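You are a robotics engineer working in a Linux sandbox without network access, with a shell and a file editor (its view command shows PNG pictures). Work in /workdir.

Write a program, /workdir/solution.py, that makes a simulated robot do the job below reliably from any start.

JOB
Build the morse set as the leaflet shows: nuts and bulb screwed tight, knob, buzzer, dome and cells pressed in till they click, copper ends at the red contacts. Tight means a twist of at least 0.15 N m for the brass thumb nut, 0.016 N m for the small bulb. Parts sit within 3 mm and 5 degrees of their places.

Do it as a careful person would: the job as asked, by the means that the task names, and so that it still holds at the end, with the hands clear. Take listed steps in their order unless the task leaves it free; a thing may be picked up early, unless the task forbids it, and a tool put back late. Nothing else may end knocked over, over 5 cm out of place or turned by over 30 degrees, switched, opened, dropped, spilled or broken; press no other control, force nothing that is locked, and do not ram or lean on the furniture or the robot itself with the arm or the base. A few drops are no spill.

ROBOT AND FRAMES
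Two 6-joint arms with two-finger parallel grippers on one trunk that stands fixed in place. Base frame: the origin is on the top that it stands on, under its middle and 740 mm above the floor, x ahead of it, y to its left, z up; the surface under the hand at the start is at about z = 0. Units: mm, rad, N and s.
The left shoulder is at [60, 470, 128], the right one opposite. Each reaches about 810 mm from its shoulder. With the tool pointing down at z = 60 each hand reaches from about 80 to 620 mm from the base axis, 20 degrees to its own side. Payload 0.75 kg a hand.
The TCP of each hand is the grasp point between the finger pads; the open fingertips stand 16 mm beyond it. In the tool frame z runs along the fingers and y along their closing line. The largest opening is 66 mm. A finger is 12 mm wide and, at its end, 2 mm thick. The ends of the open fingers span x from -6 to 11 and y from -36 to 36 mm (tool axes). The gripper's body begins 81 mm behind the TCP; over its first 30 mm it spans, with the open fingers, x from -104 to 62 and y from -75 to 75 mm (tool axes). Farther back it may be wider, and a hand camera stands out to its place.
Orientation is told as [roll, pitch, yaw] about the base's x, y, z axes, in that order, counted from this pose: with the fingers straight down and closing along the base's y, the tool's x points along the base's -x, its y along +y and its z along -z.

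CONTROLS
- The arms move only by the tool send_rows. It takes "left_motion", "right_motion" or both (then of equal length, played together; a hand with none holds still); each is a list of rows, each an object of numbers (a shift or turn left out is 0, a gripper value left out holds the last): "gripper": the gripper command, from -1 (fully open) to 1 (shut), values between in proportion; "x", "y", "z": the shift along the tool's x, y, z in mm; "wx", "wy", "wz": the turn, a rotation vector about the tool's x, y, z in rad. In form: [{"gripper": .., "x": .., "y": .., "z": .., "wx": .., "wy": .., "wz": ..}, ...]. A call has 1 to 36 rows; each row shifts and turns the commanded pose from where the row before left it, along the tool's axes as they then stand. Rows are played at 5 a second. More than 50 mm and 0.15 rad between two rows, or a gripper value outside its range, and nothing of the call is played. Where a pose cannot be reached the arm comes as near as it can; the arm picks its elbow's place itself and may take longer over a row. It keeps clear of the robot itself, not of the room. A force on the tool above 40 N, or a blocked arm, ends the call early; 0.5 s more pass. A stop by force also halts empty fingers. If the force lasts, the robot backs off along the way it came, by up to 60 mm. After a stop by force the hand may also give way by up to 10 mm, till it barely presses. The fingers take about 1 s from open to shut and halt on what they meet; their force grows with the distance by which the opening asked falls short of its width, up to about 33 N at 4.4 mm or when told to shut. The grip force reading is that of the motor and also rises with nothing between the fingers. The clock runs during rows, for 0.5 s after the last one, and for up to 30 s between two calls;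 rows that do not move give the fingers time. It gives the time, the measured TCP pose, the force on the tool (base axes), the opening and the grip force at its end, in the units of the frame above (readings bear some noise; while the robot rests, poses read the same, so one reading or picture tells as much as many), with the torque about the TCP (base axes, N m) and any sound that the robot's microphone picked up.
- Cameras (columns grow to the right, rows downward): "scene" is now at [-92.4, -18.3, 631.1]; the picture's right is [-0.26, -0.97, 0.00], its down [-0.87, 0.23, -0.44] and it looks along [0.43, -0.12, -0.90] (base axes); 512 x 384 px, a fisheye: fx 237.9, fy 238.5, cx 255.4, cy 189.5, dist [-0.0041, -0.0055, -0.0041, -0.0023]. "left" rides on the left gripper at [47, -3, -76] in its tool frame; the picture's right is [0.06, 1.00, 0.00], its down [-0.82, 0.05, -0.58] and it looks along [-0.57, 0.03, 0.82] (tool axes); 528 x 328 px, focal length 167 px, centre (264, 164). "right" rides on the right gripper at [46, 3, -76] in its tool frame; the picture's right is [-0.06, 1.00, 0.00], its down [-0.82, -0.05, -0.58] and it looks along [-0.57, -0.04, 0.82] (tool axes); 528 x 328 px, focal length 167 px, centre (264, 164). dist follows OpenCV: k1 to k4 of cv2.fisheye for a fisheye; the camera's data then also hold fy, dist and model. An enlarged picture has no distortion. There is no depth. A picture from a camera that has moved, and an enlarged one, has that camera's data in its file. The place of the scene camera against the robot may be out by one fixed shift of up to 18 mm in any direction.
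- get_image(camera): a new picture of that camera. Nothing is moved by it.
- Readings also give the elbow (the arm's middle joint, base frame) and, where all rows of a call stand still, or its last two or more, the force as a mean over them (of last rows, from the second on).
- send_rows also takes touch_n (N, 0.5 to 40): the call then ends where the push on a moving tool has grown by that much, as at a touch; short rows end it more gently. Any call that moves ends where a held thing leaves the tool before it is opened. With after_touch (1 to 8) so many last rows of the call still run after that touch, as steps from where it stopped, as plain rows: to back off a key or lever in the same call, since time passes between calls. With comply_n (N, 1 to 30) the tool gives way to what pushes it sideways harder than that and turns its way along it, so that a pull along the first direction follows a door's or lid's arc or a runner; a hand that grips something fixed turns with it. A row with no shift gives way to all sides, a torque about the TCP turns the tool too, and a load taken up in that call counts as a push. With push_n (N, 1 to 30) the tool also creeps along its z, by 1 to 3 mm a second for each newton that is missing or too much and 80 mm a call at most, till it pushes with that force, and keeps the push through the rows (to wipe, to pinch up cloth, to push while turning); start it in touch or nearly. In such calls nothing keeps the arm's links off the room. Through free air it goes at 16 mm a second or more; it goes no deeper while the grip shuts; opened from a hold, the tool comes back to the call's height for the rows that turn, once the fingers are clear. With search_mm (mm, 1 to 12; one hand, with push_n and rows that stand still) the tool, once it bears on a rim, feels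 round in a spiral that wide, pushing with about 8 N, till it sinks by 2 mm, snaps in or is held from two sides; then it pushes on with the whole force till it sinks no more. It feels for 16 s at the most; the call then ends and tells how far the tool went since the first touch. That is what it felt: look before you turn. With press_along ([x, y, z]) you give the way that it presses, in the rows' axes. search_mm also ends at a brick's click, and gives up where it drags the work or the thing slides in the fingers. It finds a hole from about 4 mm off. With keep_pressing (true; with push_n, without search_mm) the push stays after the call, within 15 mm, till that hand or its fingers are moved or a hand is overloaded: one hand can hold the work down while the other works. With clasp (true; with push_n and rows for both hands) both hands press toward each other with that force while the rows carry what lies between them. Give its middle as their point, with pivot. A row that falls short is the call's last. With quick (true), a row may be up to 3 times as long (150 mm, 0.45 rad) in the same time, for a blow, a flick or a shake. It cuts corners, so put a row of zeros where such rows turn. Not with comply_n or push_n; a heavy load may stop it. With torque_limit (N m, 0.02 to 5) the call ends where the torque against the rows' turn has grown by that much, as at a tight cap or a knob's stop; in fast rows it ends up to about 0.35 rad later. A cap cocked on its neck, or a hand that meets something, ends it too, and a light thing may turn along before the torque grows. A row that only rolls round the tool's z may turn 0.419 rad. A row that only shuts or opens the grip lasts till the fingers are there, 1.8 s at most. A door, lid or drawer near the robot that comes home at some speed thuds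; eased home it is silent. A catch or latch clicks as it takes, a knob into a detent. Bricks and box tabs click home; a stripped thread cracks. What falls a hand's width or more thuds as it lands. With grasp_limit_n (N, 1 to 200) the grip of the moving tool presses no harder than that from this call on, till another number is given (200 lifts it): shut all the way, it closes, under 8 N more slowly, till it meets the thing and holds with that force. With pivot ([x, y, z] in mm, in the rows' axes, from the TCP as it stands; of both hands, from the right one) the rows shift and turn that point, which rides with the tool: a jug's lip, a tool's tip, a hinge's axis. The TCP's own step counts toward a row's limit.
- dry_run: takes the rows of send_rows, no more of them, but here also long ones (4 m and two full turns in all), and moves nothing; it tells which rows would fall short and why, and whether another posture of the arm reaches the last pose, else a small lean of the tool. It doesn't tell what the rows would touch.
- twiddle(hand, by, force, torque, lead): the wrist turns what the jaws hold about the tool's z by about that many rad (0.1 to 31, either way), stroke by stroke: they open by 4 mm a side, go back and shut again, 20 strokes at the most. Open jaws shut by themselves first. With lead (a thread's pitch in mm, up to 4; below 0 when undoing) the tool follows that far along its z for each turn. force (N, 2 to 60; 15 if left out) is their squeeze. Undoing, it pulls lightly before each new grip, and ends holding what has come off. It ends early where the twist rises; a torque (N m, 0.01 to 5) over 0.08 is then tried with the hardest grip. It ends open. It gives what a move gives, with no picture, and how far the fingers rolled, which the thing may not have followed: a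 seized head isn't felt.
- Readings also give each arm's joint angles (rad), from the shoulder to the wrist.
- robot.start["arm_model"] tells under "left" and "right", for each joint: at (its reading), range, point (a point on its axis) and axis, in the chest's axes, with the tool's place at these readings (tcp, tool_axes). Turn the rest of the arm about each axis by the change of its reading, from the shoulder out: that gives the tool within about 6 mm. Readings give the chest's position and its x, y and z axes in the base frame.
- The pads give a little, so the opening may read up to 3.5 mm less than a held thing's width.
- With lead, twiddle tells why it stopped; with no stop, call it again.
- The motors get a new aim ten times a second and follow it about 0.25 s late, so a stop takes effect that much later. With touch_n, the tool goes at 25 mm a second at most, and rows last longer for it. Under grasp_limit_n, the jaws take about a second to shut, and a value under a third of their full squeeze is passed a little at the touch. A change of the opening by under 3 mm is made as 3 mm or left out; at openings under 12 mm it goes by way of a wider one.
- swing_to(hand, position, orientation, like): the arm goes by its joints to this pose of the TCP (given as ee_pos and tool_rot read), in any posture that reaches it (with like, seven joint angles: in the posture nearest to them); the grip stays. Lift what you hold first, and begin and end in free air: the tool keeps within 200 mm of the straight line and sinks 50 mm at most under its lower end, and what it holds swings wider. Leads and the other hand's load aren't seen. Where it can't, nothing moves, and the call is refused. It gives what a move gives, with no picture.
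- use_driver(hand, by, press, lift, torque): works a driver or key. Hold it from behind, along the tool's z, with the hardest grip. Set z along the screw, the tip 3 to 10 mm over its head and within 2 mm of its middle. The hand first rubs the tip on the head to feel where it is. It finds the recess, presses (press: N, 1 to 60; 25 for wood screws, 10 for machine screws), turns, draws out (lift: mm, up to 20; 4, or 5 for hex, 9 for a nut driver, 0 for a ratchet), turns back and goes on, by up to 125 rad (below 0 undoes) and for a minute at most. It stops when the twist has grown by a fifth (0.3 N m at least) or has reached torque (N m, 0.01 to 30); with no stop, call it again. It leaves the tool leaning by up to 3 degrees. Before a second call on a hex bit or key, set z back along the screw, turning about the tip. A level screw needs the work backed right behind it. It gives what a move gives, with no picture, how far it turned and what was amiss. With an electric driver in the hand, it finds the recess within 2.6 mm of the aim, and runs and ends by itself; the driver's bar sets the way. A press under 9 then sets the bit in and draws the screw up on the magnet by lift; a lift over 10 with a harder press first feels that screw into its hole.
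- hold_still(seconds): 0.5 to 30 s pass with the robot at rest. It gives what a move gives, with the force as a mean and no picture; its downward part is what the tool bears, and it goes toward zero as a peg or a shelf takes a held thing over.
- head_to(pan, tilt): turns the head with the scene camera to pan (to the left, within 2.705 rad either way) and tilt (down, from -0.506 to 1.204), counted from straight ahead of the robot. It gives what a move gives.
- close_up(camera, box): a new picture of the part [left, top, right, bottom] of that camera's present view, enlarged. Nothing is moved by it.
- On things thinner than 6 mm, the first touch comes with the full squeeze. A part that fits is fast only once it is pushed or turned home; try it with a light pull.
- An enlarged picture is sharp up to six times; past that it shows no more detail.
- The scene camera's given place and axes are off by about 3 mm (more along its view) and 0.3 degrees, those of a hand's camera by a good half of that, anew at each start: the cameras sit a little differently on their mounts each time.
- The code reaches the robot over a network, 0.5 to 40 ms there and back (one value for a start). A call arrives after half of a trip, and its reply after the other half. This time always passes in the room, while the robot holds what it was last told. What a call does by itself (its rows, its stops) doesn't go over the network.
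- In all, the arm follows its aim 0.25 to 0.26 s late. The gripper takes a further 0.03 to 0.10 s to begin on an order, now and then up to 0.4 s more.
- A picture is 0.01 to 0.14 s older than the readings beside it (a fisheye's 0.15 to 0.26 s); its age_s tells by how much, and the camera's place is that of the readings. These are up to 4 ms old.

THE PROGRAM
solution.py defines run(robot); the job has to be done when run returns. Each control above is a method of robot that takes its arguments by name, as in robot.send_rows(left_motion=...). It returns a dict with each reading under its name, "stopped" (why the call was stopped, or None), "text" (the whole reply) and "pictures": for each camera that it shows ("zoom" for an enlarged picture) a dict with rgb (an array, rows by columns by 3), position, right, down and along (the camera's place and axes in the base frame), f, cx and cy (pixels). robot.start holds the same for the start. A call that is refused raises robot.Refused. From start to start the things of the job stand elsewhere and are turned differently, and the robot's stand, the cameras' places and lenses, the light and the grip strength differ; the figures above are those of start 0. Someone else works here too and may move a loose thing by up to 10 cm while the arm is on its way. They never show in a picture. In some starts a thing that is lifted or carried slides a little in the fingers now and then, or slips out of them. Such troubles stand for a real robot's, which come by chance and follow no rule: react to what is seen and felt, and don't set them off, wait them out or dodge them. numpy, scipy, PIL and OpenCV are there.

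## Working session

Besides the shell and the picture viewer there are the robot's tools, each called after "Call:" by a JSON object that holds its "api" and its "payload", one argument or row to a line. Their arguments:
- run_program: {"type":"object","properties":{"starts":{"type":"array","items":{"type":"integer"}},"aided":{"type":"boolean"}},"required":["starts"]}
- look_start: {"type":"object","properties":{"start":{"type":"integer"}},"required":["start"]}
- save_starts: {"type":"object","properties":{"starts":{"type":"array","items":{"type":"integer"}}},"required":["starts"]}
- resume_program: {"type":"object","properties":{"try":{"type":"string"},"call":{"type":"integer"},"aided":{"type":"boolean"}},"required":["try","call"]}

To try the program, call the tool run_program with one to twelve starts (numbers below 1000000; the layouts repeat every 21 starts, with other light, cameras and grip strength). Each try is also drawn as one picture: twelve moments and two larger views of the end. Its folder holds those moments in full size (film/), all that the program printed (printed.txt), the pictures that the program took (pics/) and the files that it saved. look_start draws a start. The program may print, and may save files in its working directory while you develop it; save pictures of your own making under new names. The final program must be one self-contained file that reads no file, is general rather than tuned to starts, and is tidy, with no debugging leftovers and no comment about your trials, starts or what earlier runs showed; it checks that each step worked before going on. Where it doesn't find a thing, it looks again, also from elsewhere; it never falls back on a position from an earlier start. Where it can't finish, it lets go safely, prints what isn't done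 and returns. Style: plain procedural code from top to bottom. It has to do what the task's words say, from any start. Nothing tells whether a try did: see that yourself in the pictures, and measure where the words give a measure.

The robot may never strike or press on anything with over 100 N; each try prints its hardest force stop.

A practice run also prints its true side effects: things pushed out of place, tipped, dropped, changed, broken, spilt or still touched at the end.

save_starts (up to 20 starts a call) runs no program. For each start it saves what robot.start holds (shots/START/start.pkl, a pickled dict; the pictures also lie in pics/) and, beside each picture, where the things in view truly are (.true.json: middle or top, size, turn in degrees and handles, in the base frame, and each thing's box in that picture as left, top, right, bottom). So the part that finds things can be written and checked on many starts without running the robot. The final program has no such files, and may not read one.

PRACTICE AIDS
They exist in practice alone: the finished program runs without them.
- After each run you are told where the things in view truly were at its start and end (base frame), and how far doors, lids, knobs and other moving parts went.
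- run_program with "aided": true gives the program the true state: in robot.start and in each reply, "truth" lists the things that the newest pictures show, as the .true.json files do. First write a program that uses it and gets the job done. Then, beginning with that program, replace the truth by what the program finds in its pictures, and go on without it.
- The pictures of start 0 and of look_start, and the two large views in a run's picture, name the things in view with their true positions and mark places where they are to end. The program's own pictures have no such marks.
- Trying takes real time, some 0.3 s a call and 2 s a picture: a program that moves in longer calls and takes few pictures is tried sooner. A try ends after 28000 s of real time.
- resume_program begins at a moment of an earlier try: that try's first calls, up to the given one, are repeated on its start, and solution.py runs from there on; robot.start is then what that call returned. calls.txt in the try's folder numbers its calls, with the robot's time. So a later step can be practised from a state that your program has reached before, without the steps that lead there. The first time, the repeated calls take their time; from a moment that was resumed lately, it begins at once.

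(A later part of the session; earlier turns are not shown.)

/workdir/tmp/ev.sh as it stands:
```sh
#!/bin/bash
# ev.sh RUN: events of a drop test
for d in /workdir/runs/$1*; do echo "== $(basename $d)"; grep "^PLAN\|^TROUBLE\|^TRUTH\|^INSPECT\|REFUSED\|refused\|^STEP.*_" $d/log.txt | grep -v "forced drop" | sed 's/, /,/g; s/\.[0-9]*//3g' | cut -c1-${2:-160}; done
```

Call:
{"api": "run_program", "payload": {
  "starts": [1,5,9,11,15,18],
  "aided": true
}}

```text
start 1: the program ran to its end; ended at 4918 s after 2245 calls; force stops 0; side effects: none; picture: runs/060_start1/film.png
truly, at the start (base frame, mm): morse board middle [183.0, -18.0, 20.0], turned -90.0 degrees; spacer block middle [233.0, 190.0, 10.0], turned 0.0 degrees; brass strip middle [165.0, 265.0, 21.0], turned 0.0 degrees; brass thumb nut middle [153.0, 189.0, 11.0], turned 90.0 degrees; brass thumb nut middle [107.0, 189.0, 11.0], turned 90.0 degrees; round cell middle [218.0, -271.0, 17.0], turned -92.0 degrees; round cell middle [215.0, -341.0, 17.0], turned 88.0 degrees; key knob middle [62.0, 189.0, 15.0], turned 90.0 degrees; buzzer middle [143.0, -263.0, 14.0], turned 88.0 degrees; lamp dome middle [140.0, -343.0, 23.0], turned 88.0 degrees; orange t-shirt middle [289.0, 547.0, 31.0], its own corners (two of the hem, then the upper outer ends) [[321.0, 558.0, 9.0], [295.0, 565.0, 1.0], [231.0, 633.0, 1.0], [316.0, 447.0, 2.0]], the middle of its top edge [245.0, 530.0, 2.0], 21% lying open; buzzer parts tray middle [167.0, -304.0, 7.0], turned -92.0 degrees; magnifying glass middle [630.0, 560.0, 9.0], turned -65.0 degrees; tape measure middle [650.0, -530.0, 33.0], turned -70.0 degrees; key parts tray middle [165.0, 225.0, 10.0], turned -90.0 degrees; morse set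 leaflet middle [415.0, -15.0, 133.0], turned -89.0 degrees
truly, at the end (base frame, mm): morse board middle [182.0, -17.0, 20.0], turned -92.0 degrees; spacer block middle [130.0, 52.0, 24.0], turned -92.0 degrees; brass strip middle [128.0, -11.0, 35.0], turned -92.0 degrees; brass thumb nut middle [131.0, 80.0, 39.0], turned -21.0 degrees; brass thumb nut middle [128.0, 34.0, 42.0], turned 140.0 degrees; round cell middle [219.0, 16.0, 34.0], turned 88.0 degrees; round cell middle [120.0, -302.0, 17.0], turned -176.0 degrees; key knob middle [124.0, -101.0, 42.0], turned -9.0 degrees; buzzer middle [221.0, -46.0, 28.0], turned -64.0 degrees; lamp dome middle [219.0, -110.0, 41.0], turned 34.0 degrees; orange t-shirt middle [289.0, 547.0, 31.0], its own corners (two of the hem, then the upper outer ends) [[321.0, 558.0, 9.0], [295.0, 565.0, 1.0], [231.0, 633.0, 1.0], [316.0, 447.0, 2.0]], the middle of its top edge [245.0, 530.0, 2.0], 21% lying open; buzzer parts tray middle [167.0, -304.0, 7.0], turned -92.0 degrees; key parts tray middle [165.0, 225.0, 10.0], turned -90.0 degrees; tape measure middle [650.0, -530.0, 33.0], turned -70.0 degrees; magnifying glass middle [630.0, 560.0, 9.0], turned -65.0 degrees; offcut bin middle [620.0, -680.0, 63.0], turned -90.0 degrees
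FAILED nut 2
FAILED cell 1
Not done: nut 2, cell 1

start 5: the program ran to its end; ended at 2452 s after 1357 calls; force stops 0; side effects: none; picture: runs/060_start5/film.png
truly, at the start (base frame, mm): morse board middle [179.0, -48.0, 20.0], turned -84.0 degrees; spacer block middle [237.0, 202.0, 10.0], turned 3.0 degrees; brass strip middle [165.0, 273.0, 21.0], turned 3.0 degrees; brass thumb nut middle [157.0, 197.0, 11.0], turned 93.0 degrees; brass thumb nut middle [111.0, 194.0, 11.0], turned 93.0 degrees; round cell middle [224.0, -258.0, 17.0], turned -93.0 degrees; round cell middle [220.0, -328.0, 17.0], turned 87.0 degrees; key knob middle [66.0, 192.0, 15.0], turned 93.0 degrees; buzzer middle [149.0, -249.0, 14.0], turned 87.0 degrees; lamp dome middle [145.0, -329.0, 23.0], turned 87.0 degrees; orange t-shirt middle [289.0, 547.0, 31.0], its own corners (two of the hem, then the upper outer ends) [[321.0, 558.0, 9.0], [295.0, 565.0, 1.0], [231.0, 633.0, 1.0], [316.0, 447.0, 2.0]], the middle of its top edge [245.0, 530.0, 2.0], 21% lying open; magnifying glass middle [630.0, 560.0, 9.0], turned -65.0 degrees; morse set leaflet middle [422.0, -126.0, 133.0], turned -87.0 degrees; buzzer parts tray middle [172.0, -290.0, 7.0], turned -93.0 degrees; key parts tray middle [167.0, 233.0, 10.0], turned -87.0 degrees
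truly, at the end (base frame, mm): morse board middle [178.0, -38.0, 20.0], turned -91.0 degrees; spacer block middle [126.0, 30.0, 24.0], turned 89.0 degrees; brass strip middle [123.0, -31.0, 35.0], turned -92.0 degrees; brass thumb nut middle [126.0, 58.0, 39.0], turned 94.0 degrees; brass thumb nut middle [124.0, 3.0, 39.0], turned 72.0 degrees; round cell middle [215.0, 53.0, 34.0], turned -91.0 degrees; round cell middle [214.0, -5.0, 34.0], turned -91.0 degrees; key knob middle [120.0, -121.0, 42.0], turned -59.0 degrees; buzzer middle [217.0, -67.0, 28.0], turned 51.0 degrees; lamp dome middle [216.0, -131.0, 41.0], turned 129.0 degrees; orange t-shirt middle [289.0, 547.0, 31.0], its own corners (two of the hem, then the upper outer ends) [[321.0, 558.0, 9.0], [295.0, 565.0, 1.0], [231.0, 633.0, 1.0], [316.0, 447.0, 2.0]], the middle of its top edge [245.0, 530.0, 2.0], 21% lying open; buzzer parts tray middle [172.0, -290.0, 7.0], turned -93.0 degrees; key parts tray middle [167.0, 233.0, 10.0], turned -87.0 degrees; morse set leaflet middle [422.0, -126.0, 133.0], turned -87.0 degrees; tape measure middle [650.0, -530.0, 33.0], turned -70.0 degrees; magnifying glass middle [630.0, 560.0, 9.0], turned -65.0 degrees
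The morse set is built.

start 9: the program ran to its end; ended at 2887 s after 1612 calls; force stops 0; side effects: none; picture: runs/060_start9/film.png
truly, at the start (base frame, mm): morse board middle [150.0, -55.0, 20.0], turned -89.0 degrees; spacer block middle [233.0, 190.0, 10.0], turned 0.0 degrees; brass strip middle [165.0, 265.0, 21.0], turned 0.0 degrees; brass thumb nut middle [153.0, 189.0, 11.0], turned 90.0 degrees; brass thumb nut middle [107.0, 189.0, 11.0], turned 90.0 degrees; round cell middle [216.0, -253.0, 17.0], turned -85.0 degrees; round cell middle [222.0, -322.0, 17.0], turned 95.0 degrees; key knob middle [62.0, 189.0, 15.0], turned 90.0 degrees; buzzer middle [141.0, -254.0, 14.0], turned 95.0 degrees; lamp dome middle [148.0, -334.0, 23.0], turned 95.0 degrees; orange t-shirt middle [289.0, 547.0, 31.0], its own corners (two of the hem, then the upper outer ends) [[321.0, 558.0, 9.0], [295.0, 565.0, 1.0], [231.0, 633.0, 1.0], [316.0, 447.0, 2.0]], the middle of its top edge [245.0, 530.0, 2.0], 21% lying open; buzzer parts tray middle [169.0, -292.0, 7.0], turned -85.0 degrees; magnifying glass middle [630.0, 560.0, 9.0], turned -65.0 degrees; morse set leaflet middle [418.0, -120.0, 133.0], turned -89.0 degrees; key parts tray middle [165.0, 225.0, 10.0], turned -90.0 degrees; tape measure middle [650.0, -530.0, 33.0], turned -70.0 degrees
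truly, at the end (base frame, mm): morse board middle [150.0, -45.0, 20.0], turned -96.0 degrees; spacer block middle [103.0, 27.0, 24.0], turned 84.0 degrees; brass strip middle [96.0, -35.0, 35.0], turned -96.0 degrees; brass thumb nut middle [105.0, 55.0, 39.0], turned 9.0 degrees; brass thumb nut middle [100.0, 0.0, 39.0], turned 4.0 degrees; round cell middle [188.0, -14.0, 34.0], turned -95.0 degrees; round cell middle [194.0, 43.0, 34.0], turned -96.0 degrees; key knob middle [87.0, -124.0, 42.0], turned -95.0 degrees; buzzer middle [187.0, -77.0, 28.0], turned 24.0 degrees; lamp dome middle [181.0, -140.0, 41.0], turned 21.0 degrees; orange t-shirt middle [289.0, 547.0, 31.0], its own corners (two of the hem, then the upper outer ends) [[321.0, 558.0, 9.0], [295.0, 565.0, 1.0], [231.0, 633.0, 1.0], [316.0, 447.0, 2.0]], the middle of its top edge [245.0, 530.0, 2.0], 21% lying open; buzzer parts tray middle [169.0, -292.0, 7.0], turned -85.0 degrees; key parts tray middle [165.0, 225.0, 10.0], turned -90.0 degrees; morse set leaflet middle [418.0, -120.0, 133.0], turned -89.0 degrees; tape measure middle [650.0, -530.0, 33.0], turned -70.0 degrees; magnifying glass middle [630.0, 560.0, 9.0], turned -65.0 degrees
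The morse set is built.

start 11: the program ran to its end; ended at 1470 s after 523 calls; force stops 0; side effects: none; picture: runs/060_start11/film.png
truly, at the start (base frame, mm): morse board middle [173.0, -27.0, 20.0], turned -86.0 degrees; spacer block middle [233.0, 190.0, 10.0], turned 0.0 degrees; brass strip middle [165.0, 265.0, 21.0], turned 0.0 degrees; brass thumb nut middle [153.0, 189.0, 11.0], turned 90.0 degrees; brass thumb nut middle [107.0, 189.0, 11.0], turned 90.0 degrees; round cell middle [222.0, -245.0, 17.0], turned -93.0 degrees; round cell middle [218.0, -315.0, 17.0], turned 87.0 degrees; key knob middle [62.0, 189.0, 15.0], turned 90.0 degrees; buzzer middle [147.0, -237.0, 14.0], turned 87.0 degrees; small bulb middle [100.0, -275.0, 19.0], turned 87.0 degrees; lamp dome middle [143.0, -317.0, 23.0], turned 87.0 degrees; orange t-shirt middle [289.0, 547.0, 31.0], its own corners (two of the hem, then the upper outer ends) [[321.0, 558.0, 9.0], [295.0, 565.0, 1.0], [231.0, 633.0, 1.0], [316.0, 447.0, 2.0]], the middle of its top edge [245.0, 530.0, 2.0], 21% lying open; magnifying glass middle [630.0, 560.0, 9.0], turned -65.0 degrees; buzzer parts tray middle [170.0, -278.0, 7.0], turned -93.0 degrees; key parts tray middle [165.0, 225.0, 10.0], turned -90.0 degrees; felt disc middle [518.0, -337.0, 680.0], turned 90.0 degrees
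truly, at the end (base frame, mm): morse board middle [173.0, -27.0, 20.0], turned -86.0 degrees; spacer block middle [114.0, 36.0, 24.0], turned -86.0 degrees; brass strip middle [308.0, 457.0, 3.0], turned 15.0 degrees; brass thumb nut middle [153.0, 189.0, 11.0], turned 90.0 degrees; brass thumb nut middle [107.0, 189.0, 11.0], turned 90.0 degrees; round cell middle [222.0, -245.0, 17.0], turned -93.0 degrees; round cell middle [218.0, -315.0, 17.0], turned 87.0 degrees; key knob middle [62.0, 189.0, 15.0], turned 90.0 degrees; buzzer middle [147.0, -237.0, 14.0], turned 87.0 degrees; small bulb middle [100.0, -275.0, 19.0], turned 87.0 degrees; lamp dome middle [143.0, -317.0, 23.0], turned 87.0 degrees; orange t-shirt middle [291.0, 543.0, 27.0], its own corners (two of the hem, then the upper outer ends) [[321.0, 558.0, 7.0], [295.0, 564.0, 1.0], [231.0, 632.0, 1.0], [314.0, 449.0, 1.0]], the middle of its top edge [245.0, 529.0, 2.0], 22% lying open; buzzer parts tray middle [170.0, -278.0, 7.0], turned -93.0 degrees; key parts tray middle [165.0, 225.0, 10.0], turned -90.0 degrees; magnifying glass middle [630.0, 560.0, 9.0], turned -65.0 degrees; tape measure middle [650.0, -530.0, 33.0], turned -70.0 degrees
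FAILED strip
Not done: strip, nut 1, nut 2, knob, buzzer, bulb, dome, cell 1, cell 2

start 15: the program ran to its end; ended at 3779 s after 1770 calls; force stops 0; side effects: none; picture: runs/060_start15/film.png
truly, at the start (base frame, mm): morse board middle [152.0, -48.0, 20.0], turned -89.0 degrees; spacer block middle [233.0, 188.0, 10.0], turned -2.0 degrees; brass strip middle [167.0, 265.0, 21.0], turned -2.0 degrees; brass thumb nut middle [153.0, 189.0, 11.0], turned 88.0 degrees; brass thumb nut middle [107.0, 191.0, 11.0], turned 88.0 degrees; round cell middle [225.0, -267.0, 17.0], turned -94.0 degrees; round cell middle [220.0, -337.0, 17.0], turned 86.0 degrees; key knob middle [62.0, 193.0, 15.0], turned 88.0 degrees; buzzer middle [150.0, -258.0, 14.0], turned 86.0 degrees; lamp dome middle [145.0, -337.0, 23.0], turned 86.0 degrees; morse set leaflet middle [443.0, 71.0, 133.0], turned -83.0 degrees; key parts tray middle [166.0, 225.0, 10.0], turned -92.0 degrees; tape measure middle [650.0, -530.0, 33.0], turned -70.0 degrees; buzzer parts tray middle [173.0, -299.0, 7.0], turned -94.0 degrees; offcut bin middle [620.0, -680.0, 63.0], turned -90.0 degrees
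truly, at the end (base frame, mm): morse board middle [151.0, -48.0, 20.0], turned -90.0 degrees; spacer block middle [95.0, 19.0, 24.0], turned 90.0 degrees; brass strip middle [96.0, -43.0, 35.0], turned -90.0 degrees; brass thumb nut middle [93.0, 2.0, 42.0], turned 110.0 degrees; brass thumb nut middle [96.0, 47.0, 39.0], turned 116.0 degrees; round cell middle [186.0, 44.0, 34.0], turned -90.0 degrees; round cell middle [186.0, -14.0, 34.0], turned -90.0 degrees; key knob middle [96.0, -133.0, 42.0], turned 60.0 degrees; buzzer middle [161.0, -95.0, 33.0], turned 3.0 degrees; lamp dome middle [190.0, -140.0, 41.0], turned -109.0 degrees; orange t-shirt middle [289.0, 547.0, 31.0], its own corners (two of the hem, then the upper outer ends) [[321.0, 558.0, 9.0], [295.0, 565.0, 1.0], [231.0, 633.0, 1.0], [316.0, 447.0, 2.0]], the middle of its top edge [245.0, 530.0, 2.0], 21% lying open; buzzer parts tray middle [173.0, -299.0, 7.0], turned -94.0 degrees; key parts tray middle [166.0, 225.0, 10.0], turned -92.0 degrees; magnifying glass middle [630.0, 560.0, 9.0], turned -65.0 degrees; tape measure middle [650.0, -530.0, 33.0], turned -70.0 degrees; offcut bin middle [620.0, -680.0, 63.0], turned -90.0 degrees
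FAILED nut 2
FAILED buzzer
Not done: nut 2, buzzer

start 18: the program ran to its end; ended at 2951 s after 2150 calls; force stops 0; side effects: none; picture: runs/060_start18/film.png
truly, at the start (base frame, mm): morse board middle [159.0, -10.0, 20.0], turned -91.0 degrees; spacer block middle [236.0, 192.0, 10.0], turned 1.0 degrees; brass strip middle [166.0, 265.0, 21.0], turned 1.0 degrees; brass thumb nut middle [156.0, 189.0, 11.0], turned 91.0 degrees; brass thumb nut middle [110.0, 188.0, 11.0], turned 91.0 degrees; round cell middle [228.0, -253.0, 17.0], turned -93.0 degrees; round cell middle [225.0, -323.0, 17.0], turned 87.0 degrees; key knob middle [65.0, 187.0, 15.0], turned 91.0 degrees; buzzer middle [154.0, -245.0, 14.0], turned 87.0 degrees; lamp dome middle [150.0, -324.0, 23.0], turned 87.0 degrees; morse set leaflet middle [443.0, 23.0, 133.0], turned -97.0 degrees; key parts tray middle [167.0, 225.0, 10.0], turned -89.0 degrees; buzzer parts tray middle [177.0, -286.0, 7.0], turned -93.0 degrees; felt disc middle [518.0, -337.0, 680.0], turned 90.0 degrees
truly, at the end (base frame, mm): morse board middle [159.0, 4.0, 20.0], turned -98.0 degrees; spacer block middle [114.0, 80.0, 24.0], turned -99.0 degrees; brass strip middle [105.0, 18.0, 35.0], turned -99.0 degrees; brass thumb nut middle [110.0, 52.0, 39.0], turned -65.0 degrees; brass thumb nut middle [118.0, 106.0, 39.0], turned 112.0 degrees; round cell middle [207.0, 90.0, 35.0], turned -99.0 degrees; round cell middle [198.0, 32.0, 34.0], turned -100.0 degrees; key knob middle [92.0, -71.0, 42.0], turned -111.0 degrees; buzzer middle [194.0, -29.0, 28.0], turned 2.0 degrees; lamp dome middle [185.0, -93.0, 41.0], turned 9.0 degrees; orange t-shirt middle [289.0, 547.0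, 31.0], its own corners (two of the hem, then the upper outer ends) [[321.0, 558.0, 9.0], [295.0, 565.0, 1.0], [231.0, 633.0, 1.0], [316.0, 447.0, 2.0]], the middle of its top edge [245.0, 530.0, 2.0], 21% lying open; buzzer parts tray middle [177.0, -286.0, 7.0], turned -93.0 degrees; key parts tray middle [167.0, 227.0, 10.0], turned -89.0 degrees; magnifying glass middle [630.0, 560.0, 9.0], turned -65.0 degrees; tape measure middle [650.0, -530.0, 33.0], turned -70.0 degrees; offcut bin middle [620.0, -680.0, 63.0], turned -90.0 degrees
The morse set is built.
```

```bash
cd /workdir; ls runs | tail -12; wc -l dev/*.py; cat tmp/ev2.sh
```

```text
055_start4
055_start8
056_start8
057_start8
058_start16
059_start16
060_start1
060_start11
060_start15
060_start18
060_start5
060_start9
   294 dev/arm.py
    54 dev/ba.py
    46 dev/ba2.py
    27 dev/boardp.py
    18 dev/build.py
    20 dev/dbg.py
    93 dev/exp.py
   294 dev/find.py
   565 dev/job.py
    40 dev/kin.py
   203 dev/plan.py
    12 dev/plot.py
   153 dev/see.py
   139 dev/shapes.py
    20 dev/t1.py
    36 dev/t10.py
    49 dev/t11.py
    11 dev/t2.py
    25 dev/t3.py
    28 dev/t4.py
    16 dev/t5.py
    15 dev/t6.py
     8 dev/t7.py
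    30 dev/t8.py
    22 dev/t9.py
   296 dev/vis.py
    41 dev/x0.py
  2555 total
#!/bin/bash
/workdir/tmp/ev.sh $1 130 | grep -v "^STEP" | sed 's/ yaw \[[^]]*\]//; s/direct True/D/; s/ tilt \[0,0\]//; s/stopped in row.*left the tool.*/SLIP/' | grep -v "^PLAN.* D 18"
```

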